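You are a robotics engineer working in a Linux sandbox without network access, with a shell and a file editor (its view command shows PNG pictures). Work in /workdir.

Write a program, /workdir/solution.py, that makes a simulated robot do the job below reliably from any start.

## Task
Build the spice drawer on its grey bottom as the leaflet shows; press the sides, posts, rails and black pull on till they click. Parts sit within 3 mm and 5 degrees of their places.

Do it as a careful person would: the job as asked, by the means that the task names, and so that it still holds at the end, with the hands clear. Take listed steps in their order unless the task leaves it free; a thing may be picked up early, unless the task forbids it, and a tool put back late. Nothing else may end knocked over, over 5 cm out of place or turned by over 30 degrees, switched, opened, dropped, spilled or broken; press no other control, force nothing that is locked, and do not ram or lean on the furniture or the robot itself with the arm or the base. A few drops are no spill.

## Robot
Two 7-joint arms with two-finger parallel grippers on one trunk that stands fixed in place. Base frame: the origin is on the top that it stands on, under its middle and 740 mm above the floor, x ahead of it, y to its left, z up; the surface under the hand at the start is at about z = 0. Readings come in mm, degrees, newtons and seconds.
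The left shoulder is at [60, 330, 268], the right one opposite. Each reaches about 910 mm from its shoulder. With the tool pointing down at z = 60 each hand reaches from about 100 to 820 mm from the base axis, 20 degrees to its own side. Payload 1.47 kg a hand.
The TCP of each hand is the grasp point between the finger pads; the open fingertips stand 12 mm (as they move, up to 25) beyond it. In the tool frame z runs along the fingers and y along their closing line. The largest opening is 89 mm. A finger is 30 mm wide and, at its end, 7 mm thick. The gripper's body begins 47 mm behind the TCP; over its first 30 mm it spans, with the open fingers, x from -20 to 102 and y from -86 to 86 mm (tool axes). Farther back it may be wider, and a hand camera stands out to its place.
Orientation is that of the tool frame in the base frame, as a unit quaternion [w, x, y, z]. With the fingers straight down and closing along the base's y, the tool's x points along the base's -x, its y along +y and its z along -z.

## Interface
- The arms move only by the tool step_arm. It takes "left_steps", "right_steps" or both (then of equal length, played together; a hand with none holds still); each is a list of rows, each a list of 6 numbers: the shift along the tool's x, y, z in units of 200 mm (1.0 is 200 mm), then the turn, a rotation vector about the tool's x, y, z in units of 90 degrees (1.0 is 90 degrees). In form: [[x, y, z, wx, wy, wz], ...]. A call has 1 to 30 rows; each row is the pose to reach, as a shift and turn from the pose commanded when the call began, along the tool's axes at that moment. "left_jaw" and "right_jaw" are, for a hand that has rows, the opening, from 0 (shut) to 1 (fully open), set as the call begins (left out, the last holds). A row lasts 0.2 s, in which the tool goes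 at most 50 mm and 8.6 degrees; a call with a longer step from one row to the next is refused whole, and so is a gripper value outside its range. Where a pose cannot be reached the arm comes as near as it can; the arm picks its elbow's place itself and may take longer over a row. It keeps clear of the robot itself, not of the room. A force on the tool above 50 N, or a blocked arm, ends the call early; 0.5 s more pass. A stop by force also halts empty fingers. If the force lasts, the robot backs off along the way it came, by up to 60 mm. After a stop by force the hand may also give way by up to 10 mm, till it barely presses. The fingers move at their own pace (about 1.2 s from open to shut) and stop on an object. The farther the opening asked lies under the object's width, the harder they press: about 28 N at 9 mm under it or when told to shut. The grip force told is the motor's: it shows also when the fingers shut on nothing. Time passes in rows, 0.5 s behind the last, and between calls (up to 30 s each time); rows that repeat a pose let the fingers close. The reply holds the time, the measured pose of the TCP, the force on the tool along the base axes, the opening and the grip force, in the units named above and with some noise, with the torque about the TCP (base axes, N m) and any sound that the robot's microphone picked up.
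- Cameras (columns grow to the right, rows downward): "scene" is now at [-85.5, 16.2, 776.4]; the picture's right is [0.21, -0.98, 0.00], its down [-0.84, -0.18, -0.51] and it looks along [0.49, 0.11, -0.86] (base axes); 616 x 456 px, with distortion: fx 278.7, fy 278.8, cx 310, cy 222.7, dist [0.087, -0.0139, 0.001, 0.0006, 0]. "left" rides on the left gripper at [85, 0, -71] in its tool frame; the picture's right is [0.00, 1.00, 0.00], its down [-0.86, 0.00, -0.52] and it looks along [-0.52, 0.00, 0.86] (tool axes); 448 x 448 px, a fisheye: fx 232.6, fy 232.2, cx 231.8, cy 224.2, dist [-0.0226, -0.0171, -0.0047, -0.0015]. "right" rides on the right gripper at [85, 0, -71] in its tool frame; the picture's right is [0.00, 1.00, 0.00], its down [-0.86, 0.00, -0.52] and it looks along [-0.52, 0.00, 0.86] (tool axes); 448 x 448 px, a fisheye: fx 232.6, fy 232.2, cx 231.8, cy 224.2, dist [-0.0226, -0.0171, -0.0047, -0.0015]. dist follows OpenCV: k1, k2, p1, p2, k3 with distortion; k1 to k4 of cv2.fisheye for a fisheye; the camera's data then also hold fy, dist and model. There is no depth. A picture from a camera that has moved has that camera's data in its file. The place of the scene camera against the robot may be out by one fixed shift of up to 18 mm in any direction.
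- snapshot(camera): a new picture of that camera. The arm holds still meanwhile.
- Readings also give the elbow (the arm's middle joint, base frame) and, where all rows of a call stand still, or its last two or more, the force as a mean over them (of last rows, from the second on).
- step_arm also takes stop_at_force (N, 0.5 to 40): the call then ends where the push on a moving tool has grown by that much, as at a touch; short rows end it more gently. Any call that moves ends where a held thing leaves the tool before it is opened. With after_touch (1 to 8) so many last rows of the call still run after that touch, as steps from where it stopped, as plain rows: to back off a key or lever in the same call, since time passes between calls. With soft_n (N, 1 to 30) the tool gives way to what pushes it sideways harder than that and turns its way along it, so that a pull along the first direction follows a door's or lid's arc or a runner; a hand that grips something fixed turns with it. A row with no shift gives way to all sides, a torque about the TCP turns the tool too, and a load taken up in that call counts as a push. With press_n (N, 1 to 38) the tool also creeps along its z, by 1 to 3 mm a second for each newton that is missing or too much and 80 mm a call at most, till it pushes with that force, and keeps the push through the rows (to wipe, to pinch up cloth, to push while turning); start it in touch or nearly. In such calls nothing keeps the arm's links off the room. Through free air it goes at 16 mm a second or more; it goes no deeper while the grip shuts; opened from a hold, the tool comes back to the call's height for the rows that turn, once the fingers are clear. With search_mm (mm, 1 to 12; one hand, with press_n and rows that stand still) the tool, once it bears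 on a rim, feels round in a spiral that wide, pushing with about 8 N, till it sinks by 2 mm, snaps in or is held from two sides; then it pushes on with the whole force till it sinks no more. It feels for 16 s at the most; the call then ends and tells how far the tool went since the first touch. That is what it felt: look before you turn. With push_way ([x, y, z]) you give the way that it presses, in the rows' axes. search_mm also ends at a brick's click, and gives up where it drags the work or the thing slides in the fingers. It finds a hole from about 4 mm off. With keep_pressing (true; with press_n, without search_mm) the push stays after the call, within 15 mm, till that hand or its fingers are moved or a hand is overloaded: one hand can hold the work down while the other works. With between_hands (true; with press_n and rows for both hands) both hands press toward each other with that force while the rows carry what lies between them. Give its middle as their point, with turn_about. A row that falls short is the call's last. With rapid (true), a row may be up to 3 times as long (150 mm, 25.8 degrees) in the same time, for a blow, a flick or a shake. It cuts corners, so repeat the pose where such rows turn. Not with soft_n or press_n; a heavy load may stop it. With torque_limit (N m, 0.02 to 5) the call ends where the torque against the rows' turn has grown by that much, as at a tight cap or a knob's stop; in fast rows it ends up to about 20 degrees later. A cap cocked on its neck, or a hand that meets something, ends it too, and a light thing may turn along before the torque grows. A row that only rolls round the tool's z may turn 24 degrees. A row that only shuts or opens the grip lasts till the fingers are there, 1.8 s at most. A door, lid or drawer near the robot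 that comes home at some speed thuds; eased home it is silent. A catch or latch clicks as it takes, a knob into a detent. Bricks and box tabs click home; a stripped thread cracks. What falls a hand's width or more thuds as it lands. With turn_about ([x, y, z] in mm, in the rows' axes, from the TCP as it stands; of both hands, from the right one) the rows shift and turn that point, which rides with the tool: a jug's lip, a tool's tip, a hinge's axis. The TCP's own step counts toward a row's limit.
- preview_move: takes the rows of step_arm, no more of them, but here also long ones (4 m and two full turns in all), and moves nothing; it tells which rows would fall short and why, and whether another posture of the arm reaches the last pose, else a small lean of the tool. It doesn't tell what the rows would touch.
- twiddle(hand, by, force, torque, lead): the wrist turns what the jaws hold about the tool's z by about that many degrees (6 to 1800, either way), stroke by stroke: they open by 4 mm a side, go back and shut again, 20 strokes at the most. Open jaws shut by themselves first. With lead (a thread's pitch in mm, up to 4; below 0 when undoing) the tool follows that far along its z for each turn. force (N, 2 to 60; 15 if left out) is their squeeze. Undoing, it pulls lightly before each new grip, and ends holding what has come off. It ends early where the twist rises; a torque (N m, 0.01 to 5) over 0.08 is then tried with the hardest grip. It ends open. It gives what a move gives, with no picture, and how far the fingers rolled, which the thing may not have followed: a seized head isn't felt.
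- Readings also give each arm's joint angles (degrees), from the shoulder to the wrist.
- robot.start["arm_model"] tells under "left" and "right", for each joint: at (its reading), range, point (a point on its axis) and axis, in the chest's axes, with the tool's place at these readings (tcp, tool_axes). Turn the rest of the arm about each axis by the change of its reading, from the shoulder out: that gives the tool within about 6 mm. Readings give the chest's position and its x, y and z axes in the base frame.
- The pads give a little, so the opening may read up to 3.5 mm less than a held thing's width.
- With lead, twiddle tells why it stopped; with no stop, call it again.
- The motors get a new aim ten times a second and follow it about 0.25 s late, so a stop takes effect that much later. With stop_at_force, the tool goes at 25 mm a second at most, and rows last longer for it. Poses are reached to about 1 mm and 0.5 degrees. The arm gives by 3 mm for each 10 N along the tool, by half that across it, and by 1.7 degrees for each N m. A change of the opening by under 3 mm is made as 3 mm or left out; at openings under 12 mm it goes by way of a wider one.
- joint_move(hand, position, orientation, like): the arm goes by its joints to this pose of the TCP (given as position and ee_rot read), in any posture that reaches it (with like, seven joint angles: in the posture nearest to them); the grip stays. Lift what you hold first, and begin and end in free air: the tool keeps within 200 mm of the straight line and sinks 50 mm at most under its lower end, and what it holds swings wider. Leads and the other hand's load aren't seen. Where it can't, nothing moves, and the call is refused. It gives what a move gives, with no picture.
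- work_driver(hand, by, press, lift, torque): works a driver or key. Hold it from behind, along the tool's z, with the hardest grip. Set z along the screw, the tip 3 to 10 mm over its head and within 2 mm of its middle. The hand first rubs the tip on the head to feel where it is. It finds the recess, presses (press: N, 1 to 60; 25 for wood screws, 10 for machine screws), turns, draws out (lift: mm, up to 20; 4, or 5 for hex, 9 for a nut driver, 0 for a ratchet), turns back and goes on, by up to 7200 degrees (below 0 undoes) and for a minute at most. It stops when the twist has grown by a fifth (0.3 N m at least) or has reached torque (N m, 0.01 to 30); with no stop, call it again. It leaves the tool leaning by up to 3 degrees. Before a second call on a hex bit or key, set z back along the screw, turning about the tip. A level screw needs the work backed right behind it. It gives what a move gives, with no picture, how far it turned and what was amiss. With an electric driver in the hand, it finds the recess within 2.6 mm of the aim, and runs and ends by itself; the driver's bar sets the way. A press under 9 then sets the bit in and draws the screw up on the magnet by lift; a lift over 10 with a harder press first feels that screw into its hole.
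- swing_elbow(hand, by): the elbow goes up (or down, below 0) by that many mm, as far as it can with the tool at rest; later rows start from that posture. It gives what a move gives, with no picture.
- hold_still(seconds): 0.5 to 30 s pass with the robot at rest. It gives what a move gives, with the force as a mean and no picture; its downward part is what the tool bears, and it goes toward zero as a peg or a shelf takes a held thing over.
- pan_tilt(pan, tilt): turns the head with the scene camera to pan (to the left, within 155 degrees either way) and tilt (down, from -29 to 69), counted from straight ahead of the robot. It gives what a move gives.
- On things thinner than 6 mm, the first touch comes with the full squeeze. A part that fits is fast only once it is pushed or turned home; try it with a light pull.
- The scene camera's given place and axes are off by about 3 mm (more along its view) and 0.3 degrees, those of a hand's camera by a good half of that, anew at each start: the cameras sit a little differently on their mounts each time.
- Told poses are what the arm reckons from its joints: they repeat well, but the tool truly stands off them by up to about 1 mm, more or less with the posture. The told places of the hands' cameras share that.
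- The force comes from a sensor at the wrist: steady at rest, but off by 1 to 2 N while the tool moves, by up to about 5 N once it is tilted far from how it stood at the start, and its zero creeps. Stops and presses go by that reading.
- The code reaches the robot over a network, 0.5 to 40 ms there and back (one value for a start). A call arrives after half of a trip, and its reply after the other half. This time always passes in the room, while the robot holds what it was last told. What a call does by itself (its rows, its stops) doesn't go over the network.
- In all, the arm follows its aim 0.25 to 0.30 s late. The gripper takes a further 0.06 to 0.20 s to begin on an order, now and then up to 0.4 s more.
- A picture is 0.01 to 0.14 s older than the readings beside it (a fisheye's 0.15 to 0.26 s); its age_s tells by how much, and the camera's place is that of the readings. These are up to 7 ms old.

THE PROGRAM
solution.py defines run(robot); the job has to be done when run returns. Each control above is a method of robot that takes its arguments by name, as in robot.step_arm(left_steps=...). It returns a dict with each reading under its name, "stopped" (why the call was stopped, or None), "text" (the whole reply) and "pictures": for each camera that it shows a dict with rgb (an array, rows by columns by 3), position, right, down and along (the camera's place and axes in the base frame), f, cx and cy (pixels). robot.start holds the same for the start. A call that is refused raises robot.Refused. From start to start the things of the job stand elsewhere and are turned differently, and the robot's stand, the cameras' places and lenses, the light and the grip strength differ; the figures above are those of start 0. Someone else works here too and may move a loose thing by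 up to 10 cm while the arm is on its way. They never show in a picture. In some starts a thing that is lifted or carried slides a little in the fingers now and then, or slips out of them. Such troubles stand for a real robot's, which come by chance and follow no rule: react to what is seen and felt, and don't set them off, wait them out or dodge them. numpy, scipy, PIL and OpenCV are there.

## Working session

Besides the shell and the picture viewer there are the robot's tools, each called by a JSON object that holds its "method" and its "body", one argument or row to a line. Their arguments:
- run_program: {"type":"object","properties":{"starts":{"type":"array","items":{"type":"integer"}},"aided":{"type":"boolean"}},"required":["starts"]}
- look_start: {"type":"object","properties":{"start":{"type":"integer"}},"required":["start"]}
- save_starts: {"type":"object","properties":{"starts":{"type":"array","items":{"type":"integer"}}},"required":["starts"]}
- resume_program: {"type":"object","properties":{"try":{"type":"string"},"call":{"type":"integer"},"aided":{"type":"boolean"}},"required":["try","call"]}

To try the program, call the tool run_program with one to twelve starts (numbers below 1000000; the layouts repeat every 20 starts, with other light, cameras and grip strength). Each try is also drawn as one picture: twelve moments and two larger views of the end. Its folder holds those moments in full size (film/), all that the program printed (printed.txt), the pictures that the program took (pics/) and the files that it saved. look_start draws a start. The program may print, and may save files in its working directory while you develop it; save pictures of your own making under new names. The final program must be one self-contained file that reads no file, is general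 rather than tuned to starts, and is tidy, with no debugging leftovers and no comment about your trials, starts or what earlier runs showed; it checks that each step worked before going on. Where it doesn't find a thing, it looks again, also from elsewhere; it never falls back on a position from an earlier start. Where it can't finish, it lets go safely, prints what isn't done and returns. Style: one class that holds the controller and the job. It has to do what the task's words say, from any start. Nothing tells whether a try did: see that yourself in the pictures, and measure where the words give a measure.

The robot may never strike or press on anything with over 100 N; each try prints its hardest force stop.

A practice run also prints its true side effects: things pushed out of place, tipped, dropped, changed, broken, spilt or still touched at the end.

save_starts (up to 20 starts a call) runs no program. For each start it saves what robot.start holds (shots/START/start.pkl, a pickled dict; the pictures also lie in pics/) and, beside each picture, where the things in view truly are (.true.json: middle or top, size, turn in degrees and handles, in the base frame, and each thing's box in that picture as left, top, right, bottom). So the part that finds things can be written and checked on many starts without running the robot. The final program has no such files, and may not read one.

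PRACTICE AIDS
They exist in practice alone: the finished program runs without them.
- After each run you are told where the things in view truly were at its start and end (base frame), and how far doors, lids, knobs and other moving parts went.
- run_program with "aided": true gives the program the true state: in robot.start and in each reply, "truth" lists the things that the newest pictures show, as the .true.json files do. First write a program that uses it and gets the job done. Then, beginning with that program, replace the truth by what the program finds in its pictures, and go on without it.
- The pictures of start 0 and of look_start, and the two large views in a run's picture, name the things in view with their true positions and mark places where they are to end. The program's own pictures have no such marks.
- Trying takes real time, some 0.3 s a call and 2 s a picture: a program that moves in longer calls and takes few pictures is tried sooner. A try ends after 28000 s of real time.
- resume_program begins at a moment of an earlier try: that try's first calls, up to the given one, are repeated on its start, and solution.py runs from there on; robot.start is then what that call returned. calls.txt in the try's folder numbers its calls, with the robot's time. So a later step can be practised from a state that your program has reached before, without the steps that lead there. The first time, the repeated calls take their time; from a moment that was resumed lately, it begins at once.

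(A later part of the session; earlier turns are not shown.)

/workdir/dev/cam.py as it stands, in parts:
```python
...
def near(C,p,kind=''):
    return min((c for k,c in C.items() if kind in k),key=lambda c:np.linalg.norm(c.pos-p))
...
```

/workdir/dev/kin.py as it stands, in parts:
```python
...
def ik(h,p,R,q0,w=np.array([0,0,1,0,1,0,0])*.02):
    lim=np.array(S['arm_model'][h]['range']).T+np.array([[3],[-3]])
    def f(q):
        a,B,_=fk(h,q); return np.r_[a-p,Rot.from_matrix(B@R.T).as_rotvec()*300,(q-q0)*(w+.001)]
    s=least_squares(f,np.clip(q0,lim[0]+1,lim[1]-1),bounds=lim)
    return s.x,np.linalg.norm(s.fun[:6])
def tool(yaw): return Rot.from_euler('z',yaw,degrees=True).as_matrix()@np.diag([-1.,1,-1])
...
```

```bash
cd /workdir; cat runs/009_start0/printed.txt | head -120; head -30 runs/009_start0/calls.txt
```

```text
left drawer side 0.0
   at [ 0.  -0.2  0.2] z 83.2 [ 0.5  0.  -0.6] [0.01, 0.05, 0.0] 30.0
   grip [ 0.  -0.3  0.2] z 83.2 [ 0.3 -0.2 -0.3] [0.06, 0.43, 0.01] 13.9
   hover [-0.1 -0.1 -0.2] z 100.5 [ 0.6 -0.1 -3.8] [-0.03, 0.03, 0.0] 13.9
   d=8.0 [-0.3  0.5  0.1] z 95.3 [ 0.3 -0.3 -3.5] [0.01, 0.01, 0.01] 13.9
   d=0.5 [-0.3  0.1  0.5] z 88.2 [-0.3  0.  -1.9] [-0.03, -0.03, 0.0] 13.9
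   d=-2.0 [-0.1  0.   2.9] z 88.1 [-2.5  0.6  4.3] [0.01, 0.07, 0.03] 13.9
   d=-4.5 [ 0.1 -0.2  5.3] z 88.0 [-5.4  1.3 10. ] [0.05, 0.12, 0.05] 13.9
   press [ 0.2 -0.3  6.7] z 87.9 [-8.   2.2 15.5] [0.11, 0.18, 0.04] 13.9
   heard snap
   press [0.3 0.  7.3] z 87.0 [-8.4  2.9 16.4] [0.08, 0.2, 0.01] 13.9
  truth [([373.0, 244.0, 54.0], -90.0, 0)]
right drawer side 24.3
   at [0.2 0.  0. ] z 83.0 [ 0.1  0.2 -0.2] [-0.01, -0.02, 0.0] 30.0
   grip [ 0.1 -0.1 -0.1] z 82.9 [-0.3 -0.2  0.3] [-0.05, -0.09, 0.01] 13.9
   hover [-0.3 -0.3 -0.2] z 100.2 [ 0.2  0.3 -4. ] [-0.01, -0.04, -0.01] 13.9
   d=8.0 [-0.1 -0.3  0.2] z 95.1 [ 0.6  0.1 -3. ] [0.0, 0.01, -0.02] 13.9
   d=0.5 [-0.1 -0.3  0.7] z 88.1 [ 0.3  0.2 -2.4] [-0.01, -0.01, 0.0] 13.9
   d=-2.0 [ 0.4 -0.   3.1] z 88.0 [-1.2 -1.4  4.1] [-0.11, 0.06, -0.03] 13.9
   d=-4.5 [0.6 0.1 5.6] z 88.0 [-4.  -3.6 10. ] [-0.24, 0.12, -0.02] 13.9
   press [0.7 0.5 6.9] z 87.8 [-3.8 -4.  13.7] [-0.24, 0.13, -0.01] 13.9
   heard snap
   press [ 0.5 -0.1  7.5] z 86.9 [-5.  -5.8 15.3] [-0.14, 0.21, 0.11] 13.9
  truth [([373.0, -4.0, 54.0], -90.0, 0)]
back 50.7
   at [ 0.3 -0.8  0.2] z 71.2 [ 0.2  0.4 -0.3] [-0.03, -0.01, 0.0] 26.8
   grip [ 0.2 -0.5  0.2] z 71.2 [-0.   0.3 -0.1] [-0.05, -0.01, 0.0] 12.0
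   hover [-0.6 -0.4 -0.5] z 146.7 [ 0.1  0.4 -1.5] [-0.03, -0.01, 0.0] 12.0
   d=54.5 [-0.1 -0.3  0.2] z 141.9 [ 0.2 -0.4 -0.9] [0.01, 0.0, -0.01] 12.0
   heard pop
   d=42.0 [-0.6  0.6  0.2] z 129.4 [-0.  -1.3 -0.7] [-0.05, -0.02, 0.02] 12.0
   d=-3.0 [ 0.  -0.1  2.8] z 87.0 [-1.2 -0.9  3.2] [-0.08, 0.08, 0.04] 12.0
  truth [([492.0, 120.0, 59.0], -90.0, 0)]
front 95.5
   at [ 0.5  0.  -0.4] z 119.6 [ 0.4  0.  -0.6] [0.0, 0.05, 0.0] 33.6
   grip [ 0.5 -0.2 -0.4] z 119.6 [ 0.1 -0.3 -0.4] [0.02, 0.07, 0.01] 18.0
   hover [-0.   0.7  0. ] z 183.6 [ 0.5 -0.4 -5.5] [0.0, 0.06, 0.0] 18.0
   d=54.5 [-0.   0.5  0.7] z 178.8 [ 0.8 -0.7 -3.8] [0.02, -0.02, 0.03] 18.0
   d=44.5 [0.1 0.3 0.1] z 168.2 [ 1.6  0.1 -5. ] [-0.06, -0.06, 0.07] 18.0
   d=12.0 [-0.1  0.2  0.1] z 135.7 [ 2.5  0.5 -4.4] [-0.05, -0.1, 0.07] 18.0
   d=9.5 [0.4 0.4 0.2] z 133.3 [ 1.6 -0.2 -4.6] [-0.01, 0.04, 0.08] 18.0
   d=-0.5 [0.1 0.  0.8] z 123.9 [ 2.7 -0.1 -3.6] [0.02, -0.09, 0.06] 18.0
   d=-3.0 [ 0.3 -0.2  2.9] z 123.5 [-0.5  1.1  1.8] [0.02, 0.01, 0.05] 18.0
  truth [([242.0, 121.0, 74.0], -90.0, 0)]
oak div 142.4
   at [-0.6  0.3  0.6] z 63.6 [ 0.6 -0.1 -0.2] [0.01, 0.08, 0.0] 21.6
   grip [0.2 0.6 0.4] z 63.4 [ 0.2 -0.2 -0.1] [0.03, -0.03, 0.0] 6.0
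   hover [0.1 0.6 0.2] z 139.6 [ 0.7 -0.2 -0.9] [0.02, 0.06, 0.0] 6.0
   d=54.5 [-0.3  0.4  0.2] z 134.1 [ 0.   0.2 -0.9] [-0.05, -0.01, 0.0] 6.0
   d=-0.5 [0.4 0.1 0.6] z 79.5 [ 0.5 -0.6  0.6] [0.11, 0.05, 0.02] 6.0
   d=-3.0 [ 0.5 -0.1  3.1] z 79.5 [-1.6  1.2  7.5] [0.19, 0.04, 0.05] 6.0
  truth [([373.0, 62.0, 54.0], 0.0, 0), ([355.0, 392.0, 38.0], 0.0, 0), ([355.0, 432.0, 38.0], 0.0, 0)]
oak div 187.5
   at [0.  0.2 0.2] z 63.2 [ 0.6 -0.1 -0.4] [0.0, 0.06, 0.0] 22.1
   grip [-0.1  0.3  0.1] z 63.1 [ 0.3 -0.  -0.2] [-0.01, 0.06, 0.0] 6.0
   hover [-0.1  0.2  0. ] z 139.1 [ 0.9 -0.3 -0.8] [0.01, 0.12, 0.0] 6.0
   d=54.5 [ 0.1 -0.1  0. ] z 133.6 [ 0.4 -0.2 -0.7] [0.02, 0.04, -0.01] 6.0
   d=-0.5 [ 0.3 -0.   1. ] z 79.6 [ 0.1 -0.1  0.9] [0.06, 0.1, 0.0] 6.0
   d=-3.0 [ 0.4 -0.1  3.5] z 79.6 [-3.   2.   8.8] [0.1, 0.18, -0.03] 6.0
  truth [([373.0, 62.0, 54.0], 0.0, 0), ([373.0, 120.0, 54.0], 0.0, 0), ([355.0, 432.0, 38.0], 0.0, 0)]
oak div 231.9
   at [-0.2  0.2  0.1] z 63.1 [ 0.5 -0.4 -0.4] [0.09, 0.02, 0.0] 22.1
   grip [-0.2  0.2  0.1] z 63.1 [ 0.  -0.6 -0.3] [0.07, -0.03, -0.01] 6.0
   hover [-0.4  0.   0.1] z 139.2 [ 0.7 -0.4 -0.8] [0.01, 0.08, 0.01] 6.0
   d=54.5 [0.  0.  0.1] z 133.7 [ 0.7 -0.4 -0.6] [0.07, 0.13, 0.01] 6.0
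   d=-0.5 [0.1 0.1 0.5] z 79.1 [ 0.3 -0.2  0.8] [0.09, -0.01, 0.06] 6.0
   d=-3.0 [0.2 0.1 3. ] z 79.1 [-3.3  1.8  9. ] [0.11, 0.18, 0.01] 6.0
  truth [([373.0, 62.0, 54.0], 0.0, 0), ([373.0, 120.0, 54.0], 0.0, 0), ([373.0, 179.0, 54.0], 0.0, 0)]
walnut 276.0
   at [-0.2  0.2  0.2] z 63.2 [ 0.1  0.2 -0.4] [0.0, 0.0, -0.01] 22.3
   grip [-0.2  0.2  0.1] z 63.1 [ 0.   0.  -0.2] [-0.01, 0.01, -0.01] 6.0
   hover [-0.1 -0.4 -0.4] z 138.7 [ 0.3  0.3 -0.9] [-0.02, 0.01, 0.0] 6.0
   d=54.5 [-0.1 -0.2  0.2] z 133.8 [ 0.   0.2 -0.5] [-0.01, -0.01, 0.0] 6.0
   d=-3.0 [-0.2  0.4  2.8] z 78.9 [-1.8 -1.5  4.8] [-0.08, 0.05, -0.01] 6.0
  truth [([429.0, 121.0, 54.0], -90.0, 0), ([355.0, -152.0, 38.0], 0.0, 0), ([355.0, -192.0, 38.0], 0.0, 0)]
walnut 322.3
   at [-0.1  0.1  0.2] z 63.2 [ 0.2  0.2 -0.3] [-0.03, -0.01, -0.01] 22.1
   grip [-0.2  0.   0.1] z 63.1 [-0.   0.1 -0. ] [-0.04, 0.09, 0.01] 6.0
   hover [-0.3  0.  -0.3] z 138.8 [ 0.1  0.2 -0.9] [-0.01, -0.01, 0.0] 6.0
   d=54.5 [-0.3  0.   0. ] z 133.6 [-0.   0.2 -0.6] [-0.02, 0.0, 0.0] 6.0
   d=-3.0 [-0.1  0.   2.9] z 79.0 [-1.8 -1.5  5.3] [-0.13, 0.08, 0.0] 6.0
  truth [([429.0, 121.0, 54.0], -90.0, 0), ([373.0, 121.0, 54.0], -90.0, 0), ([355.0, -192.0, 38.0], 0.0, 0)]
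walnut 368.2
   at [-0.2 -0.1  0.6] z 63.6 [ 0.3  0.1 -0.3] [-0.02, 0.0, 0.0] 22.1
   grip [-0.3 -0.1  0.6] z 63.6 [ 0.   0.  -0.1] [-0.02, -0.1, -0.01] 6.0
   hover [ 0.  -0.6  0.1] z 139.7 [ 0.   0.2 -0.9] [0.01, -0.02, 0.0] 6.0
   d=54.5 [-0.2 -0.3 -0.4] z 133.7 [ 0.   0.1 -0.6] [-0.02, 0.0, 0.0] 6.0
   d=-3.0 [ 0.2 -0.3  2.7] z 79.3 [-1.4 -1.   5.1] [-0.13, 0.03, 0.0] 6.0
  truth [([429.0, 121.0, 54.0], -90.0, 1), ([373.0, 121.0, 54.0], -90.0, 0), ([317.0, 121.0, 54.0], -90.0, 0)]
post 414.2
   at [-0.2 -0.3 -0.1] z 58.9 [ 0.6 -0.1 -0.2] [0.0, 0.05, 0.0] 25.9
   grip [-0.2 -0.3 -0.1] z 58.9 [ 0.4 -0.  -0. ] [0.01, 0.08, 0.0] 10.0
   hover [-0.1  0.4  0.2] z 131.1 [ 0.7 -0.5 -0.6] [0.06, 0.05, 0.0] 10.0
   d=6.5 [0.  0.4 0.6] z 126.0 [0.  0.8 1.9] [0.08, 0.02, 0.0] 10.0
   d=-1.0 [0.4 0.5 2.5] z 120.4 [-0.5  0.5  3.8] [0.04, 0.14, 0.0] 10.0
   heard snap
   d=-3.5 [0.3 0.3 3.8] z 119.2 [-1.7  1.8  8.6] [0.1, 0.16, 0.0] 10.0
   press [0.3 0.3 5.3] z 119.2 [-3.7  2.3 12.7] [0.1, 0.15, 0.0] 10.0
   press [0.4 0.3 6.8] z 119.2 [-6.2  3.2 17.9] [0.12, 0.23, 0.01] 10.0
   press [0.6 0.3 7.9] z 118.8 [-6.6  3.4 19.4] [0.12, 0.23, 0.01] 10.0
   press [1.3 0.6 8.1] z 117.5 [-6.5  3.2 19.8] [0.14, 0.24, 0.01] 10.0
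   tips [-0.1  0.6 -0.2] z 144.8 [ 0.7 -0.6 -0.1] [0.1, 0.1, 0.01] 0.0
   tips [0.1 0.5 0.6] z 143.6 [ 0.4 -0.4  1.6] [0.03, 0.1, 0.0] 0.0
   tips [0.1 0.5 2.5] z 143.5 [-1.1  0.2  5.2] [0.06, 0.13, 0.0] 0.0
   tips [0.2 0.5 4.3] z 143.3 [-3.8  1.2 10.4] [0.07, 0.21, 0.0] 0.0
   tips [0.3 0.5 6.2] z 143.2 [-6.3  2.  15.6] [0.08, 0.25, 0.0] 0.0
   tips [0.4 0.4 8.2] z 143.2 [-8.8  2.8 20.7] [0.11, 0.33, 0.0] 0.0
   tips [ 0.4  0.4 10.1] z 143.1 [-11.4   3.6  25.9] [0.12, 0.39, 0.0] 0.0
   tips [ 0.5  0.4 12.1] z 143.1 [-13.8   4.5  31. ] [0.14, 0.44, -0.01] 0.0
   tips [ 0.6  0.4 14. ] z 143.0 [-16.2   5.4  36. ] [0.17, 0.48, -0.01] 0.0
   tips [ 0.6  0.3 16. ] z 143.0 [-16.2   6.9  40. ] [0.2, 0.47, -0.01] 0.0
   tips [ 0.6  0.3 18. ] z 143.0 [-18.4   7.9  44.8] [0.23, 0.53, -0.01] 0.0
  truth [([289.0, 244.0, 99.0], -90.0, 0), ([490.0, 485.0, 39.0], -90.0, 0), ([405.0, -285.0, 39.0], -90.0, 0), ([460.0, -285.0, 39.0], -90.0, 0)]
post 460.7
   at [0.1 0.1 0.1] z 59.1 [-0.2 -0.2 -0.3] [0.05, -0.06, 0.0] 25.9
   grip [0.  0.1 0. ] z 59.0 [-0.4 -0.2 -0.2] [0.05, -0.05, 0.0] 10.0
   hover [-0.1  0.1  0.2] z 131.2 [ 0.2 -0.3 -0.6] [0.02, 0.0, 0.01] 10.0
   d=6.5 [0.2 0.1 0.3] z 125.8 [ 0.2 -0.2 -0.1] [0.03, 0.03, 0.0] 10.0
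   d=-1.0 [ 0.4 -0.   2.2] z 120.2 [-1.1  0.3  4.3] [0.06, 0.13, 0.0] 10.0
   heard snap
1 3.2 s step_arm
2 4.8 s step_arm
3 6.2 s step_arm
4 7.3 s step_arm
5 10.1 s step_arm
6 10.1 s snapshot
7 11.3 s step_arm
8 12.5 s step_arm
9 13.7 s step_arm
10 14.9 s step_arm
11 16.0 s step_arm
12 17.2 s step_arm
13 18.4 s step_arm
14 19.6 s step_arm
15 20.5 s step_arm
16 21.7 s step_arm
17 22.9 s step_arm
18 24.3 s step_arm
19 24.3 s snapshot
20 26.2 s step_arm
21 29.6 s step_arm
22 31.2 s step_arm
23 32.6 s step_arm
24 33.8 s step_arm
25 36.5 s step_arm
26 36.6 s snapshot
27 37.8 s step_arm
28 38.9 s step_arm
29 40.1 s step_arm
30 41.3 s step_arm
```

```bash
cd /workdir/dev; cat > aided3.py <<'EOF'
import json
import math
import numpy as np
from scipy.spatial.transform import Rotation

def pose(x=0, y=0, z=0, yaw=0, pitch=0):
    T = np.eye(4); T[:3, :3] = Rotation.from_euler('ZY', [yaw, pitch], degrees=True).as_matrix(); T[:3, 3] = x, y, z
    return T
TD = np.diag([1.0, -1.0, -1.0, 1.0])
def up(T, dz): return pose(z=dz) @ T
def at(T, z): return up(T, z - T[2, 3])
SG = {'left': 1, 'right': -1}
OT = {'left': 'right', 'right': 'left'}
inv = np.linalg.inv

class Job:
    def __init__(s, robot):
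        s.r = robot; s.last = robot.start
        s.cmd = {}; s.heard = []
    def pos(s, h): return np.array(s.last[h + '_position'])
    def force(s, h): return np.array(s.last.get(h + '_mean force', s.last[h + '_force']))
    def line(s, A, B, speed=49, turn=8.5):
        rv = Rotation.from_matrix(A[:3, :3].T @ B[:3, :3]).as_rotvec()
        n = max(1, math.ceil(max(np.linalg.norm(B[:3, 3] - A[:3, 3]) / speed, np.degrees(np.linalg.norm(rv)) / turn)))
        out = []
        for i in range(1, n + 1):
            T = np.eye(4); T[:3, :3] = A[:3, :3] @ Rotation.from_rotvec(rv * i / n).as_matrix(); T[:3, 3] = A[:3, 3] + (B[:3, 3] - A[:3, 3]) * i / n
            out.append(T)
        return out
    def play(s, paths, jaws={}, **kw):
        n = max(map(len, paths.values()))
        paths = {h: p + p[-1:] * (n - len(p)) for h, p in paths.items()}
        for i in range(0, n, 30):
            a = {}
            for h, p in paths.items():
                I = inv(s.cmd[h])
                a[h + '_steps'] = [[float(v) for v in np.r_[(I @ T)[:3, 3] / 200, Rotation.from_matrix((I @ T)[:3, :3]).as_rotvec() / (np.pi / 2)]] for T in p[i:i + 30]]
                if jaws.get(h) is not None: a[h + '_jaw'] = jaws[h] / 89
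                s.cmd[h] = p[i:i + 30][-1]
            s.last = s.r.step_arm(**a, **kw)
            if 'heard' in s.last: print('   heard', s.last['heard'], s.last['time_s']); s.heard.append(s.last['heard'])
            if s.last['stopped']:
                print('   STOP', s.last['stopped'], s.last['text'])
                for h in paths: s.cmd[h] = s.meas(h)
                return
            if 'short' in s.last['text']: print('   SHORT', [l for l in s.last['text'].split('\n') if 'short' in l])
    def path(s, h, *ways, speed=49, hold=0, turn=8.5):
        Ts = []; A = s.cmd[h]
        for B in ways: Ts += s.line(A, B, speed, turn); A = B
        return Ts + [A] * hold
    def go(s, h, *ways, speed=49, hold=0, jaw=None, turn=8.5, **kw):
        s.play({h: s.path(h, *ways, speed=speed, hold=hold, turn=turn)}, {h: jaw}, **kw)
    def meas(s, h):
        q = s.last[h + '_ee_rot']; T = np.eye(4); T[:3, :3] = Rotation.from_quat(q[1:] + q[:1]).as_matrix(); T[:3, 3] = s.pos(h); return T
    def rep(s, h, t):
        print('  ', t, np.round(s.pos(h) - s.cmd[h][:3, 3], 1), 'z', s.pos(h)[2], np.round(s.force(h), 1), s.last[h + '_torque'], s.last[h + '_width'], np.round(s.last[h + '_joint angles']).astype(int) if t in ('grip', 'hover', 'park') else '')
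    def snap(s, h, tag, name=None, near=None):
        r = s.r.snapshot(camera=h)
        s.log.append(dict(tag=tag, hand=h, part=s.part, t=s.last['time_s'], cam={k: (v.tolist() if hasattr(v, 'tolist') else v) for k, v in r['pictures'][h].items() if k != 'rgb'}, tcp=s.last.get(h + '_position'), cmd=s.cmd[h].tolist() if h in s.cmd else None, width=s.last.get(h + '_width'), truth=r['truth'], near=None if near is None else near.tolist(), K=s.K.tolist()))
        json.dump(s.log, open('log.json', 'w'))
        if name:
            c = [t for t in r['truth'] if name in t['name']]
            if c:
                t = min(c, key=lambda t: np.linalg.norm(np.array(t['centre'][:2]) - near[:2, 3]))
                print('   truth', tag, np.round(np.array(t['centre'][:2]) - near[:2, 3], 1), round(t['foot_top_z'][1] - near[2, 3], 1), t['yaw'], t['tilt'])
                return t
    def parked(s, h):
        return pose(340, SG[h] * max(400, SG[h] * s.B[1, 3] + 380), 250) @ TD
    def travel(s, h, *ways, jaw=None):
        o = OT[h]; p = {h: s.path(h, *ways, hold=2)}
        if not np.allclose(s.cmd[o], s.parked(o)):
            p[o] = s.path(o, at(s.cmd[o], max(200, s.cmd[o][2, 3])), s.parked(o))
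        s.play(p, {h: jaw})
    def room(s, h, T):
        W = T[:3, 3] - 247 * T[:3, 2] - [60, 330 * SG[h], 268]
        return np.hypot(W[0], W[1])
    def press(s, h, Q, limit, snaps=1):
        v = np.array([60, 330 * SG[h]]) - Q[:2, 3]; v /= np.linalg.norm(v)
        off = np.zeros(2); d = 2
        while True:
            s.go(h, pose(*off, -d) @ Q, speed=2, hold=2); s.rep(h, 'press')
            f = s.force(h) - s.f0
            if sum(str(x).count('snap') for x in s.heard) >= snaps or f[2] > limit or d > 4 + limit / 2.6: return
            d += 2; off += .3 * v + .1 * f[:2]
    def fit(s, name, h, src, dst, g, w, depth, snap=0, gap=16):
        print(name, s.last['time_s']); s.part += 1
        for pitch in (0, 8, -8, 15, -15):
            G = pose(g[0], 0, g[2] + 15 * abs(math.sin(math.radians(pitch))), 0, pitch) @ TD
            if min(s.room(h, src @ G), s.room(h, dst @ G)) > 228: break
        if pitch: print('   pitch', pitch)
        P = src @ G
        s.travel(h, at(s.cmd[h], max(190, s.cmd[h][2, 3])), at(P, 190), up(P, 70), jaw=w + gap)
        t = s.snap(h, 'rack', name, src)
        if t and np.hypot(*(np.array(t['centre'][:2]) - src[:2, 3])) > 1.9 and name != 'front':
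            print('MOVED', t); s.snap('scene', 'moved'); raise SystemError
        s.play({h: s.line(s.cmd[h], up(P, 30), 40) + s.line(up(P, 30), P, 15) + [P]})
        s.go(h, P, jaw=0); s.rep(h, 'grip')
        G = inv(src) @ pose(*(s.pos(h) - P[:3, 3])) @ P
        Q = dst @ G
        H = max(P[2, 3] + 85, Q[2, 3] + depth + 25) + (30 if name in ('post', 'rail', 'pull') else 0)
        s.play({h: s.line(P, up(P, 16), 8) + s.line(up(P, 16), at(P, H)) + s.line(at(P, H), at(Q, H)) + s.line(at(Q, H), up(Q, depth + 15)) + [up(Q, depth + 15)] * 3}); s.rep(h, 'hover')
        s.f0 = f0 = s.force(h)
        held = pose(*(s.pos(h) - Q[:3, 3])) @ dst
        t = s.snap(h, 'hover', name, held)
        if s.last[h + '_width'] < w - 3:
            print('LOST'); s.go(h, at(s.cmd[h], 260), hold=2); s.snap(h, 'lost'); s.go(h, s.parked(h)); s.snap('scene', 'lost'); raise SystemError
        if t and (t['tilt'] > 1 or abs(t['foot_top_z'][1] - held[2, 3]) > 2 or np.hypot(*(np.array(t['centre'][:2]) - held[:2, 3])) > 1.9 and name != 'front'):
            print('SLID', t); raise SystemError
        d = depth - 3
        s.play({h: [up(Q, depth + v) for v in (8, 3, 1, -1, -3, -3, -3)]}); s.rep(h, 'enter')
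        if s.force(h)[2] - f0[2] > 3:
            for k in range(1, 4):
                sp = [pose(.6 * k * math.cos(a), .6 * k * math.sin(a)) @ up(Q, d) for a in np.arange(8) * np.pi / 4]
                s.play({h: sp + [up(Q, d)] * 3}); s.rep(h, 'spiral %d' % k)
                if s.force(h)[2] - f0[2] < 2: break
            else:
                print('FAILED'); s.snap(h, 'failed', name, dst); raise SystemError
        s.heard.clear()
        s.go(h, up(Q, 2), speed=8, hold=0); s.rep(h, 'in')
        s.press(h, Q, 19 if snap else -9, snap or 9)
        s.go(h, at(Q, s.pos(h)[2]))
        s.go(h, s.cmd[h], jaw=w + gap)
        if snap and not s.heard or name == 'rail':
            s.go(h, up(Q, 35), speed=20)
            s.go(h, s.cmd[h], jaw=0)
            for x in ((-85, 85) if name == 'rail' else (0,)):
                s.heard.clear()
                T = dst @ pose(x, 0, 24.5) @ TD
                if s.room(h, T) < 228: continue
                s.go(h, up(T, 12), up(T, 3), hold=2); s.rep(h, 'tips')
                s.press(h, T, 36)
                s.go(h, up(T, 12))
        s.go(h, up(Q, 80), speed=30, hold=2)
        s.snap(h, 'done', name, dst)
    def run(s):
        s.log = []; s.part = -1
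        t = [t for t in s.r.start['truth'] if t['name'] == 'left drawer side'][0]['centre']
        s.K = K = pose(t[0], t[1] - 190, 0)
        s.B = B = K @ pose(18, 0, 31)
        for h in ('right', 'left'):
            T = pose(340, SG[h] * 420, 300) @ TD
            s.last = s.r.joint_move(hand=h, position=list(T[:3, 3]), orientation=[0, 1, 0, 0], like=[-18, -30, 0, 135, 0, 75, -18])
            s.cmd[h] = T; s.rep(h, 'park'); print(s.last['time_s'], s.last[h + '_ee_rot'])
        print(s.last['text'])
        s.snap('scene', 'kit')
        for h in ('right', 'left'):
            s.travel(h, B @ pose(0, 0, 200) @ TD, jaw=89); s.snap(h, 'cal')
            s.go(h, B @ pose(0, 0, 120) @ TD)
            for y in (-90, 0, 90):
                s.go(h, B @ pose(0, 0, 120, y) @ TD, hold=3, turn=23); s.snap(h, 'cal')
            s.go(h, B @ pose(0, 0, 120) @ TD, turn=23)
            if h == 'right': s.go(h, at(s.cmd[h], 200), s.parked(h))
        s.fit('left drawer side', 'left', K @ pose(0, 190, 83), B @ pose(0, 124, 56), (0, 0, 0), 14, 9.5, 1)
        s.fit('right drawer side', 'right', K @ pose(0, -190, 83), B @ pose(0, -124, 56), (0, 0, 0), 14, 9.5, 1)
        s.fit('back', 'right', K @ pose(0, -352, 71), B @ pose(118.3, 0, 56, -90), (0, 0, 0), 12, 56)
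        s.fit('front', 'left', K @ pose(0, 438, 122), B @ pose(-140.0, 0, 95, 90), (0, 0, -2), 18, 56)
        for a, b in ((232, -58.5), (272, 0), (312, 58.5)):
            s.fit('oak div', 'left', K @ pose(0, a, 60), B @ pose(-.3, b, 45), (0, 0, 3), 6, 56)
        for a, b in ((-232, 55.7), (-272, -.3), (-312, -56.3)):
            s.fit('walnut', 'right', K @ pose(0, a, 60), B @ pose(b, 0, 45, -90), (29, 0, 3), 6, 56)
        for h, x, y, a, b in (('left', 90, 365, -85, 124), ('left', 135, 365, 85, 124), ('right', 50, -405, -85, -124), ('right', 105, -405, 85, -124)):
            s.fit('post', h, K @ pose(x, y, 59), B @ pose(a, b, 88), (0, 0, 0), 10, 8, 1)
        s.fit('rail', 'right', K @ pose(-50, -452, 40), B @ pose(0, -124, 94), (0, 0, 10), 12, 7, 1)
        s.fit('rail', 'left', K @ pose(-50, 363, 40), B @ pose(0, 124, 94), (0, 0, 10), 12, 7, 1)
        s.fit('pull', 'right', K @ pose(-70, -404, 39.3), B @ pose(-147.0, 0, 95, -90), (0, 0, 9), 38, 12, 1)
        s.go('right', at(s.cmd['right'], 250), s.parked('right'))
        s.snap('scene', 'end')
        print('END', s.last['time_s'])

def run(robot):
    try: Job(robot).run()
    except SystemError: pass
EOF
cp aided3.py ../solution.py; python3 - <<'EOF'
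from kin import *
import numpy as np
for r,z in ((228,50),(228,83),(228,124),(228,200),(228,300),(240,50)):
    print(r,z,ik('left',np.array([60+r,330,z]),tool(180),np.array([0,-20,0,160,0,40,0]))[0].round())
print(ik('left',np.array([340,420,300]),tool(180),np.array([0,-20,0,160,0,40,0]))[0].round())
print(ik('right',np.array([340,-420,300]),tool(180),np.array([0,-20,0,160,0,40,0]))[0].round())
print(tool(180))
EOF
```

```text
228 50 [ -0. -28.   0. 177.  -0.  31.   0.]
228 83 [ -0. -37.   0. 175.  -0.  42.  -0.]
228 124 [ -0. -45.   0. 171.  -0.  53.  -0.]
228 200 [ -0. -51.   0. 162.  -0.  70.   0.]
228 300 [ -0. -51.   0. 145.  -0.  86.   0.]
240 50 [ -0. -24.   0. 175.  -0.  29.   0.]
[-18. -37.  -0. 137.  -0.  79. -18.]
[-18. -37.  -0. 137.  -0.  79. -18.]
[[ 1.0000000e+00 -1.2246468e-16  0.0000000e+00]
 [-1.2246468e-16 -1.0000000e+00  0.0000000e+00]
 [ 0.0000000e+00  0.0000000e+00 -1.0000000e+00]]
```

{"method": "run_program", "body": {
  "starts": [12,13],
  "aided": true
}}

```text
start 12: the program ran to its end; ended at 420 s after 300 calls; force stops 0; side effects: spice front is still touched; spice pull is still touched; picture: runs/011_start12/film.png
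truly, at the start (base frame, mm): drawer back middle [305.0, -132.0, 43.0], turned 0.0 degrees; oak drawer front middle [305.0, 649.0, 71.0], turned 180.0 degrees; oak divider middle [305.0, 452.0, 38.0], turned 0.0 degrees; oak divider middle [305.0, 492.0, 38.0], turned 0.0 degrees; oak divider middle [305.0, 532.0, 38.0], turned 0.0 degrees; walnut divider middle [305.0, -12.0, 38.0], turned 0.0 degrees; walnut divider middle [305.0, -52.0, 38.0], turned 0.0 degrees; walnut divider middle [305.0, -92.0, 38.0], turned 0.0 degrees; left drawer side middle [305.0, 410.0, 50.0], turned -90.0 degrees; right drawer side middle [305.0, 30.0, 50.0], turned -90.0 degrees; rail post middle [395.0, 585.0, 39.0], turned -90.0 degrees; rail post middle [440.0, 585.0, 39.0], turned -90.0 degrees; rail post middle [355.0, -185.0, 39.0], turned -90.0 degrees; rail post middle [410.0, -185.0, 39.0], turned -90.0 degrees; gallery rail middle [255.0, 583.0, 34.0], turned -90.0 degrees; gallery rail middle [255.0, -232.0, 34.0], turned -90.0 degrees
truly, at the end (base frame, mm): drawer back middle [442.0, 220.0, 59.0], turned -90.0 degrees; oak drawer front middle [165.0, 233.0, 98.0], turned -92.0 degrees; oak divider middle [321.0, 162.0, 54.0], turned 0.0 degrees; oak divider middle [321.0, 220.0, 54.0], turned 0.0 degrees; oak divider middle [321.0, 279.0, 54.0], turned 0.0 degrees; walnut divider middle [378.0, 220.0, 54.0], turned -90.0 degrees; walnut divider middle [321.0, 220.0, 54.0], turned -90.0 degrees; walnut divider middle [265.0, 220.0, 54.0], turned -90.0 degrees; left drawer side middle [324.0, 344.0, 54.0], turned -90.0 degrees; right drawer side middle [324.0, 96.0, 54.0], turned -90.0 degrees; rail post middle [409.0, 344.0, 99.0], turned -90.0 degrees; rail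 post middle [239.0, 96.0, 99.0], turned -90.0 degrees; rail post middle [409.0, 96.0, 99.0], turned -90.0 degrees; gallery rail middle [324.0, 344.0, 119.0], turned -90.0 degrees; gallery rail middle [324.0, 96.0, 118.0], turned -90.0 degrees; edge pull middle [177.0, 220.0, 132.0], turned -90.0 degrees
.04, 0.26, 0.05] 0.0 
   press [ 1.7  2.2 10.9] z 148.4 [-0.9 -2.8 17.2] [-0.02, 0.29, 0.05] 0.0 
   press [ 2.   2.8 12.9] z 148.4 [-1.8 -4.2 20.9] [-0.07, 0.33, 0.05] 0.0 
   press [ 2.4  3.4 14.9] z 148.4 [-1.3 -4.5 23.7] [-0.07, 0.39, 0.07] 0.0 
   press [ 2.8  4.1 16.9] z 148.4 [-2.2 -4.4 26.8] [-0.1, 0.43, 0.04] 0.0 
   truth done [1. 0.] -1.0 -90.0 0
rail 356.8
   truth rack [1. 0.] 0.0 -90.0 0
   grip [-0.2 -0.2  0.1] z 50.1 [-0.2  0.  -0.5] [0.0, -0.03, 0.01] 12.0 [ 19 -23 -78 157 -42  36 -22]
   hover [-0.8 -0.2 -0.1] z 157.0 [ 0.3 -0.  -1.9] [0.01, -0.02, 0.01] 12.0 [ 18 -41 -21 162 -16  58  10]
   truth hover [0.8 0.2] 0.1 -90.0 0
   enter [ 0.3  0.3 -0.2] z 138.9 [ 0.7  1.4 -0.5] [0.04, 0.03, -0.04] 12.0 
   in [ 0.3  0.4 -0.3] z 136.8 [ 0.8  0.4 -0.9] [0.01, 0.0, -0.03] 12.0 
   press [0.6 0.3 2.3] z 135.4 [-0.8  0.7  3.8] [0.03, 0.01, -0.05] 12.0 
   press [1.  0.2 4.3] z 135.4 [-2.9  0.9  8.4] [0.05, 0.07, -0.06] 12.0 
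   press [1.6 0.4 6.2] z 135.3 [-2.2 -0.8 11.6] [-0.01, 0.08, -0.02] 12.0 
   press [2.2 0.5 8.1] z 135.2 [-4.9 -1.3 16.6] [0.0, 0.14, -0.02] 12.0 
   press [ 3.   0.6 10.1] z 135.2 [-5.1 -0.3 20.3] [0.0, 0.18, -0.02] 12.0 
   tips [-0.3  0.5  0. ] z 152.5 [ 0.1 -0.  -0.6] [0.0, 0.0, 0.01] 0.0 
   press [0.1 0.1 1.4] z 148.9 [-1.2 -0.   2.3] [-0.01, 0.06, 0.01] 0.0 
   press [0.7 0.  3.3] z 148.8 [-3.   0.2  6.5] [0.01, 0.18, 0.0] 0.0 
   press [1.3 0.  5.3] z 148.8 [-3.3  1.1 10.3] [0.02, 0.24, -0.01] 0.0 
   press [ 1.9 -0.   7.3] z 148.8 [-4.3 -0.6 14.2] [-0.02, 0.34, 0.02] 0.0 
   press [2.7 0.1 9.3] z 148.8 [-4.3  0.1 17.7] [0.0, 0.36, 0.0] 0.0 
   press [ 3.5 -0.  11.3] z 148.8 [-4.4  1.  21.3] [0.04, 0.44, -0.01] 0.0 
   press [ 4.1 -0.  13.3] z 148.8 [-3.6  0.1 24.4] [-0.01, 0.48, 0.01] 0.0 
   press [ 4.9 -0.  15.3] z 148.8 [-5.3  0.1 28.6] [-0.01, 0.55, 0.0] 0.0 
   press [ 5.7 -0.1 17.3] z 148.8 [-5.5  0.9 32.2] [0.02, 0.62, -0.01] 0.0 
   truth done [1. 0.] 1.0 -90.0 0
pull 396.9
   pitch 8
   grip [0.1 0.3 0.1] z 50.5 [ 0.1 -0.1  0. ] [0.03, 0.09, 0.03] 37.6 [  6 -26  37 170  31  42  14]
   hover [ 0.6 -0.2 -0.2] z 164.0 [ 0.3 -0.1 -1. ] [0.06, 0.06, 0.01] 37.6 [-41 -43 104 106  51  63 135]
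   enter [1.1 0.  4.7] z 150.9 [-0.2 -4.   8.2] [0.26, 0.22, 0.28] 37.6 
   spiral 1 [1.  0.  4.7] z 150.9 [ 0.3 -3.4  6.9] [0.24, 0.19, 0.28] 37.6 
   spiral 2 [0.9 0.2 4.6] z 150.8 [ 0.2 -3.4  7.1] [0.27, 0.13, 0.14] 37.6 
   heard snap 419.5
   spiral 3 [0.8 0.1 4.1] z 150.3 [ 0.  -4.1  6.9] [0.33, 0.07, 0.18] 37.6 
FAILED

start 13: the program ran to its end; ended at 126 s after 90 calls; force stops 0; side effects: spice long1 is still touched; picture: runs/011_start13/film.png
truly, at the start (base frame, mm): drawer back middle [305.0, -332.0, 43.0], turned 0.0 degrees; oak drawer front middle [305.0, 449.0, 71.0], turned -180.0 degrees; oak divider middle [305.0, 252.0, 38.0], turned 0.0 degrees; oak divider middle [305.0, 292.0, 38.0], turned 0.0 degrees; oak divider middle [305.0, 332.0, 38.0], turned 0.0 degrees; walnut divider middle [305.0, -212.0, 38.0], turned 0.0 degrees; walnut divider middle [305.0, -252.0, 38.0], turned 0.0 degrees; walnut divider middle [305.0, -292.0, 38.0], turned 0.0 degrees; left drawer side middle [305.0, 210.0, 50.0], turned -90.0 degrees; right drawer side middle [305.0, -170.0, 50.0], turned -90.0 degrees; rail post middle [395.0, 385.0, 39.0], turned -90.0 degrees; rail post middle [440.0, 385.0, 39.0], turned -90.0 degrees; rail post middle [355.0, -385.0, 39.0], turned -90.0 degrees; rail post middle [410.0, -385.0, 39.0], turned -90.0 degrees; gallery rail middle [255.0, 383.0, 34.0], turned -90.0 degrees; gallery rail middle [255.0, -432.0, 34.0], turned -90.0 degrees
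truly, at the end (base frame, mm): drawer back middle [441.0, 19.0, 59.0], turned -90.0 degrees; oak drawer front middle [192.0, 18.0, 104.0], turned -90.0 degrees; oak divider middle [321.0, -38.0, 125.0], turned 0.0 degrees; oak divider middle [305.0, 292.0, 38.0], turned 0.0 degrees; oak divider middle [305.0, 332.0, 38.0], turned 0.0 degrees; walnut divider middle [305.0, -212.0, 38.0], turned 0.0 degrees; walnut divider middle [305.0, -252.0, 38.0], turned 0.0 degrees; walnut divider middle [305.0, -292.0, 38.0], turned 0.0 degrees; left drawer side middle [323.0, 144.0, 54.0], turned -90.0 degrees; right drawer side middle [323.0, -104.0, 54.0], turned -90.0 degrees; rail post middle [355.0, -385.0, 39.0], turned -90.0 degrees; rail post middle [410.0, -385.0, 39.0], turned -90.0 degrees; gallery rail middle [255.0, 383.0, 34.0], turned -90.0 degrees; gallery rail middle [255.0, -432.0, 34.0], turned -90.0 degrees; edge pull middle [235.0, -383.0, 32.0], turned 0.0 degrees; drawer bottom middle [323.0, 20.0, 23.0], turned -90.0 degrees
[-0.  -0.1  0.1] [0.0, -0.03, 0.01] 13.9 [  0 -23  37 163  22  38  17]
   hover [-0.4  0.2  0.1] z 111.6 [ 0.4  0.3 -3.7] [-0.03, -0.01, 0.01] 13.9 [ -1 -17  43 151  17  43  28]
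   truth hover [ 0.4 -0.2] 0.4 -90.0 0
   enter [ 0.   0.  -0.1] z 93.4 [-0.1  0.6 -3.4] [0.04, -0.01, 0.04] 13.9 
   in [ 0.1 -0.1 -0.1] z 88.9 [ 0.2  0.5 -3.3] [-0.06, -0.01, 0.01] 13.9 
   press [0.4 0.1 3. ] z 88.0 [-2.8 -1.2  4.7] [-0.11, 0.07, 0.03] 13.9 
   press [1.  0.6 4.9] z 87.9 [-5.  -2.8 10.4] [-0.2, 0.11, 0.06] 13.9 
   press [1.8 1.1 6.8] z 87.8 [-5.1 -2.3 14.4] [-0.18, 0.21, 0.07] 13.9 
   heard snap 69.1
   press [2.2 1.4 7.6] z 86.6 [-3.8 -3.6 16.4] [-0.12, 0.25, 0.08] 13.9 
   heard pop 69.9
   heard snap 71.0
   truth done [0. 0.] 0.0 -90.0 0
back 72.6
   truth rack [0. 0.] 0.0 0.0 0
   grip [-0.1 -0.4 -0.3] z 70.7 [-0.1  0.   0.2] [-0.04, -0.01, -0.01] 12.0 [-10 -29  12 173   9  36  -7]
   hover [-0.   0.2  0. ] z 157.7 [-0.   0.2 -1.2] [-0.01, -0.03, 0.01] 12.0 [ -7  22  54 112 -21  57 147]
   truth hover [-1.3 -1.2] 1.0 -90.0 0
   enter [0.7 0.5 1.3] z 141.0 [-0.1  2.   1.2] [-0.16, 0.0, -0.02] 12.0 
   heard pop, pop 85.9
   in [0.6 0.6 1.5] z 90.2 [1.2 0.8 2.1] [0.36, -0.01, -0.01] 12.0 
   heard snap, snap 87.2
   press [ 0.7 -0.3  1.8] z 86.5 [ 0.7 -0.9  4. ] [0.28, -0.01, 0.0] 12.0 
   truth done [-0.3 -1. ] 0.0 -90.0 0
front 90.7
   truth rack [ 0. -9.] 0.0 180.0 0
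   grip [ 0.3  0.  -0.3] z 119.7 [-0.2  0.2 -0. ] [-0.05, -0.01, 0.01] 18.0 [-21 -30  -7 164  -5  46 -24]
   hover [-0.4  0.7 -0.5] z 194.2 [-0.1  0.3 -5.2] [-0.05, 0.02, -0.01] 18.0 [-15 -72  61 141  57  93 109]
   truth hover [9.4 0.3] 0.5 -90.0 0
   enter [0.4 0.3 1.2] z 177.9 [-0.5  2.7 -0.7] [-0.32, 0.03, 0.02] 18.0 
   spiral 1 [ 0.3 -0.3  0.7] z 177.4 [-1.4  0.6 -2.8] [-0.27, 0.11, -0.04] 18.0 
   spiral 2 [ 0.1  0.3 -0.4] z 176.3 [-0.3  0.4 -5.1] [-0.05, -0.02, -0.01] 18.0 
   in [ 0.2 -2.5 13.7] z 139.4 [-6.1  4.3 27.4] [0.04, 0.11, 0.09] 18.0 
   press [ 0.3 -3.3 12.9] z 134.6 [-5.3  3.3 25.7] [-0.04, 0.05, 0.1] 18.0 
   truth done [ 9. -1.] 61.0 -90.0 13
oak div 115.2
   truth rack [0. 0.] 0.0 0.0 0
   grip [-0.1  0.3  0.5] z 63.5 [-0.   0.4 -0.1] [-0.06, -0.03, 0.0] 6.0 [-15 -28  40 170  31  37  -4]
   hover [-0.2  0.6  0.8] z 151.3 [0.  1.4 2.3] [-0.06, 0.29, -0.11] 6.0 [-46 -15  98 127  20  53  39]
   truth hover [-1.5 -0.1] 27.2 0.0 14
SLID {'name': 'oak divider', 'centre': [321.0, -38.0, 125.0], 'size': [230.0, 6.0, 45.0], 'yaw': 0.0, 'tilt': 14, 'foot_top_z': [76.0, 175.0]}
```

```bash
cd /workdir; cut -c1-170 runs/011_start13/printed.txt | head -70
```

```text
   park [-0.1 -0.1 -0.4] z 299.6 [0.  0.1 0.1] [-0.02, 0.0, 0.0] 88.8 [-18 -37   0 137   0  79 -18]
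4.0 [0.001, 1.0, -0.001, -0.001]
   park [-0.4 -0.1 -0.5] z 299.5 [-0.1  0.1 -0.1] [-0.01, -0.02, 0.0] 88.8 [-17 -37  -1 138   0  79 -17]
7.1 [0.0, 1.0, 0.0, 0.001]
time_s: 7.1
left_position: [339.6, 419.9, 299.5]
left_ee_rot: [0.0, 1.0, 0.0, 0.001]
left_force: [-0.1, 0.1, -0.1]
left_torque: [-0.01, -0.02, 0.0]
left_width: 88.8
left_finger_force: 0.0
left_joint angles: [-16.8, -36.8, -0.8, 137.6, -0.5, 79.1, -17.3]
left_elbow: [-68.0, 292.0, 534.0]
right_position: [340.1, -420.0, 299.7]
right_ee_rot: [0.001, 1.0, -0.001, -0.001]
right_force: [-0.1, 0.1, 0.2]
right_torque: [-0.02, -0.01, 0.01]
right_width: 88.8
right_finger_force: 0.1
right_joint angles: [-18.3, -36.6, 0.4, 137.4, 0.1, 79.3, -17.8]
right_elbow: [-65.9, -288.0, 535.0]
chest position: [0.1, -0.1, 267.9]
chest axes: [[1.0, 0.0001, 0.0], [-0.0001, 1.0, 0.0], [0.0, 0.0, 1.0]]
head pan, tilt: [1.7, 61.9]
left drawer side 32.7
   truth rack [0. 0.] 0.0 -90.0 0
   grip [-0.3  0.2 -0.1] z 82.9 [-0.2  0.1  0. ] [0.01, -0.02, 0.02] 13.9 [  0 -27  31 166  22  39  11]
   hover [-0.6 -0.2 -0.5] z 110.9 [ 0.1  0.1 -3.7] [-0.04, -0.02, 0.0] 13.9 [ -2 -22  39 156  20  44  20]
   truth hover [0.6 0.2] 0.0 -90.0 0
   enter [ 0.   0.1 -0.1] z 93.3 [-0.3  0.  -3.2] [-0.01, -0.04, 0.0] 13.9 
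   in [0.  0.2 0. ] z 88.9 [-0.2  0.  -3.2] [-0.01, -0.02, 0.0] 13.9 
   press [ 0.4 -0.2  3.2] z 88.1 [-2.8  1.4  4.8] [0.01, 0.05, 0.01] 13.9 
   press [ 0.9 -0.4  5.1] z 88.0 [-2.7  1.   9. ] [0.0, 0.2, 0.03] 13.9 
   press [ 1.6 -0.8  7. ] z 87.9 [-5.   1.8 14.4] [0.07, 0.26, 0.03] 13.9 
   heard snap 48.6
   press [ 2.  -1.1  8.3] z 87.2 [-4.8  3.6 17. ] [0.09, 0.25, 0.03] 13.9 
   heard pop 49.4
   heard snap 50.6
   truth done [0. 0.] 0.0 -90.0 0
right drawer side 52.1
   truth rack [0. 0.] 0.0 -90.0 0
   grip [0.  0.2 0. ] z 83.0 [-0.  -0.1  0.1] [0.0, -0.03, 0.01] 13.9 [  0 -23  37 163  22  38  17]
   hover [-0.4  0.2  0.1] z 111.6 [ 0.4  0.3 -3.7] [-0.03, -0.01, 0.01] 13.9 [ -1 -17  43 151  17  43  28]
   truth hover [ 0.4 -0.2] 0.4 -90.0 0
   enter [ 0.   0.  -0.1] z 93.4 [-0.1  0.6 -3.4] [0.04, -0.01, 0.04] 13.9 
   in [ 0.1 -0.1 -0.1] z 88.9 [ 0.2  0.5 -3.3] [-0.06, -0.01, 0.01] 13.9 
   press [0.4 0.1 3. ] z 88.0 [-2.8 -1.2  4.7] [-0.11, 0.07, 0.03] 13.9 
   press [1.  0.6 4.9] z 87.9 [-5.  -2.8 10.4] [-0.2, 0.11, 0.06] 13.9 
   press [1.8 1.1 6.8] z 87.8 [-5.1 -2.3 14.4] [-0.18, 0.21, 0.07] 13.9 
   heard snap 69.1
   press [2.2 1.4 7.6] z 86.6 [-3.8 -3.6 16.4] [-0.12, 0.25, 0.08] 13.9 
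   heard pop 69.9
   heard snap 71.0
   truth done [0. 0.] 0.0 -90.0 0
back 72.6
   truth rack [0. 0.] 0.0 0.0 0
   grip [-0.1 -0.4 -0.3] z 70.7 [-0.1  0.   0.2] [-0.04, -0.01, -0.01] 12.0 [-10 -29  12 173   9  36  -7]
   hover [-0.   0.2  0. ] z 157.7 [-0.   0.2 -1.2] [-0.01, -0.03, 0.01] 12.0 [ -7  22  54 112 -21  57 147]
   truth hover [-1.3 -1.2] 1.0 -90.0 0
   enter [0.7 0.5 1.3] z 141.0 [-0.1  2.   1.2] [-0.16, 0.0, -0.02] 12.0 
   heard pop, pop 85.9
   in [0.6 0.6 1.5] z 90.2 [1.2 0.8 2.1] [0.36, -0.01, -0.01] 12.0 
   heard snap, snap 87.2
   press [ 0.7 -0.3  1.8] z 86.5 [ 0.7 -0.9  4. ] [0.28, -0.01, 0.0] 12.0 
   truth done [-0.3 -1. ] 0.0 -90.0 0
front 90.7
   truth rack [ 0. -9.] 0.0 180.0 0
   grip [ 0.3  0.  -0.3] z 119.7 [-0.2  0.2 -0. ] [-0.05, -0.01, 0.01] 18.0 [-21 -30  -7 164  -5  46 -24]
   hover [-0.4  0.7 -0.5] z 194.2 [-0.1  0.3 -5.2] [-0.05, 0.02, -0.01] 18.0 [-15 -72  61 141  57  93 109]
   truth hover [9.4 0.3] 0.5 -90.0 0
```

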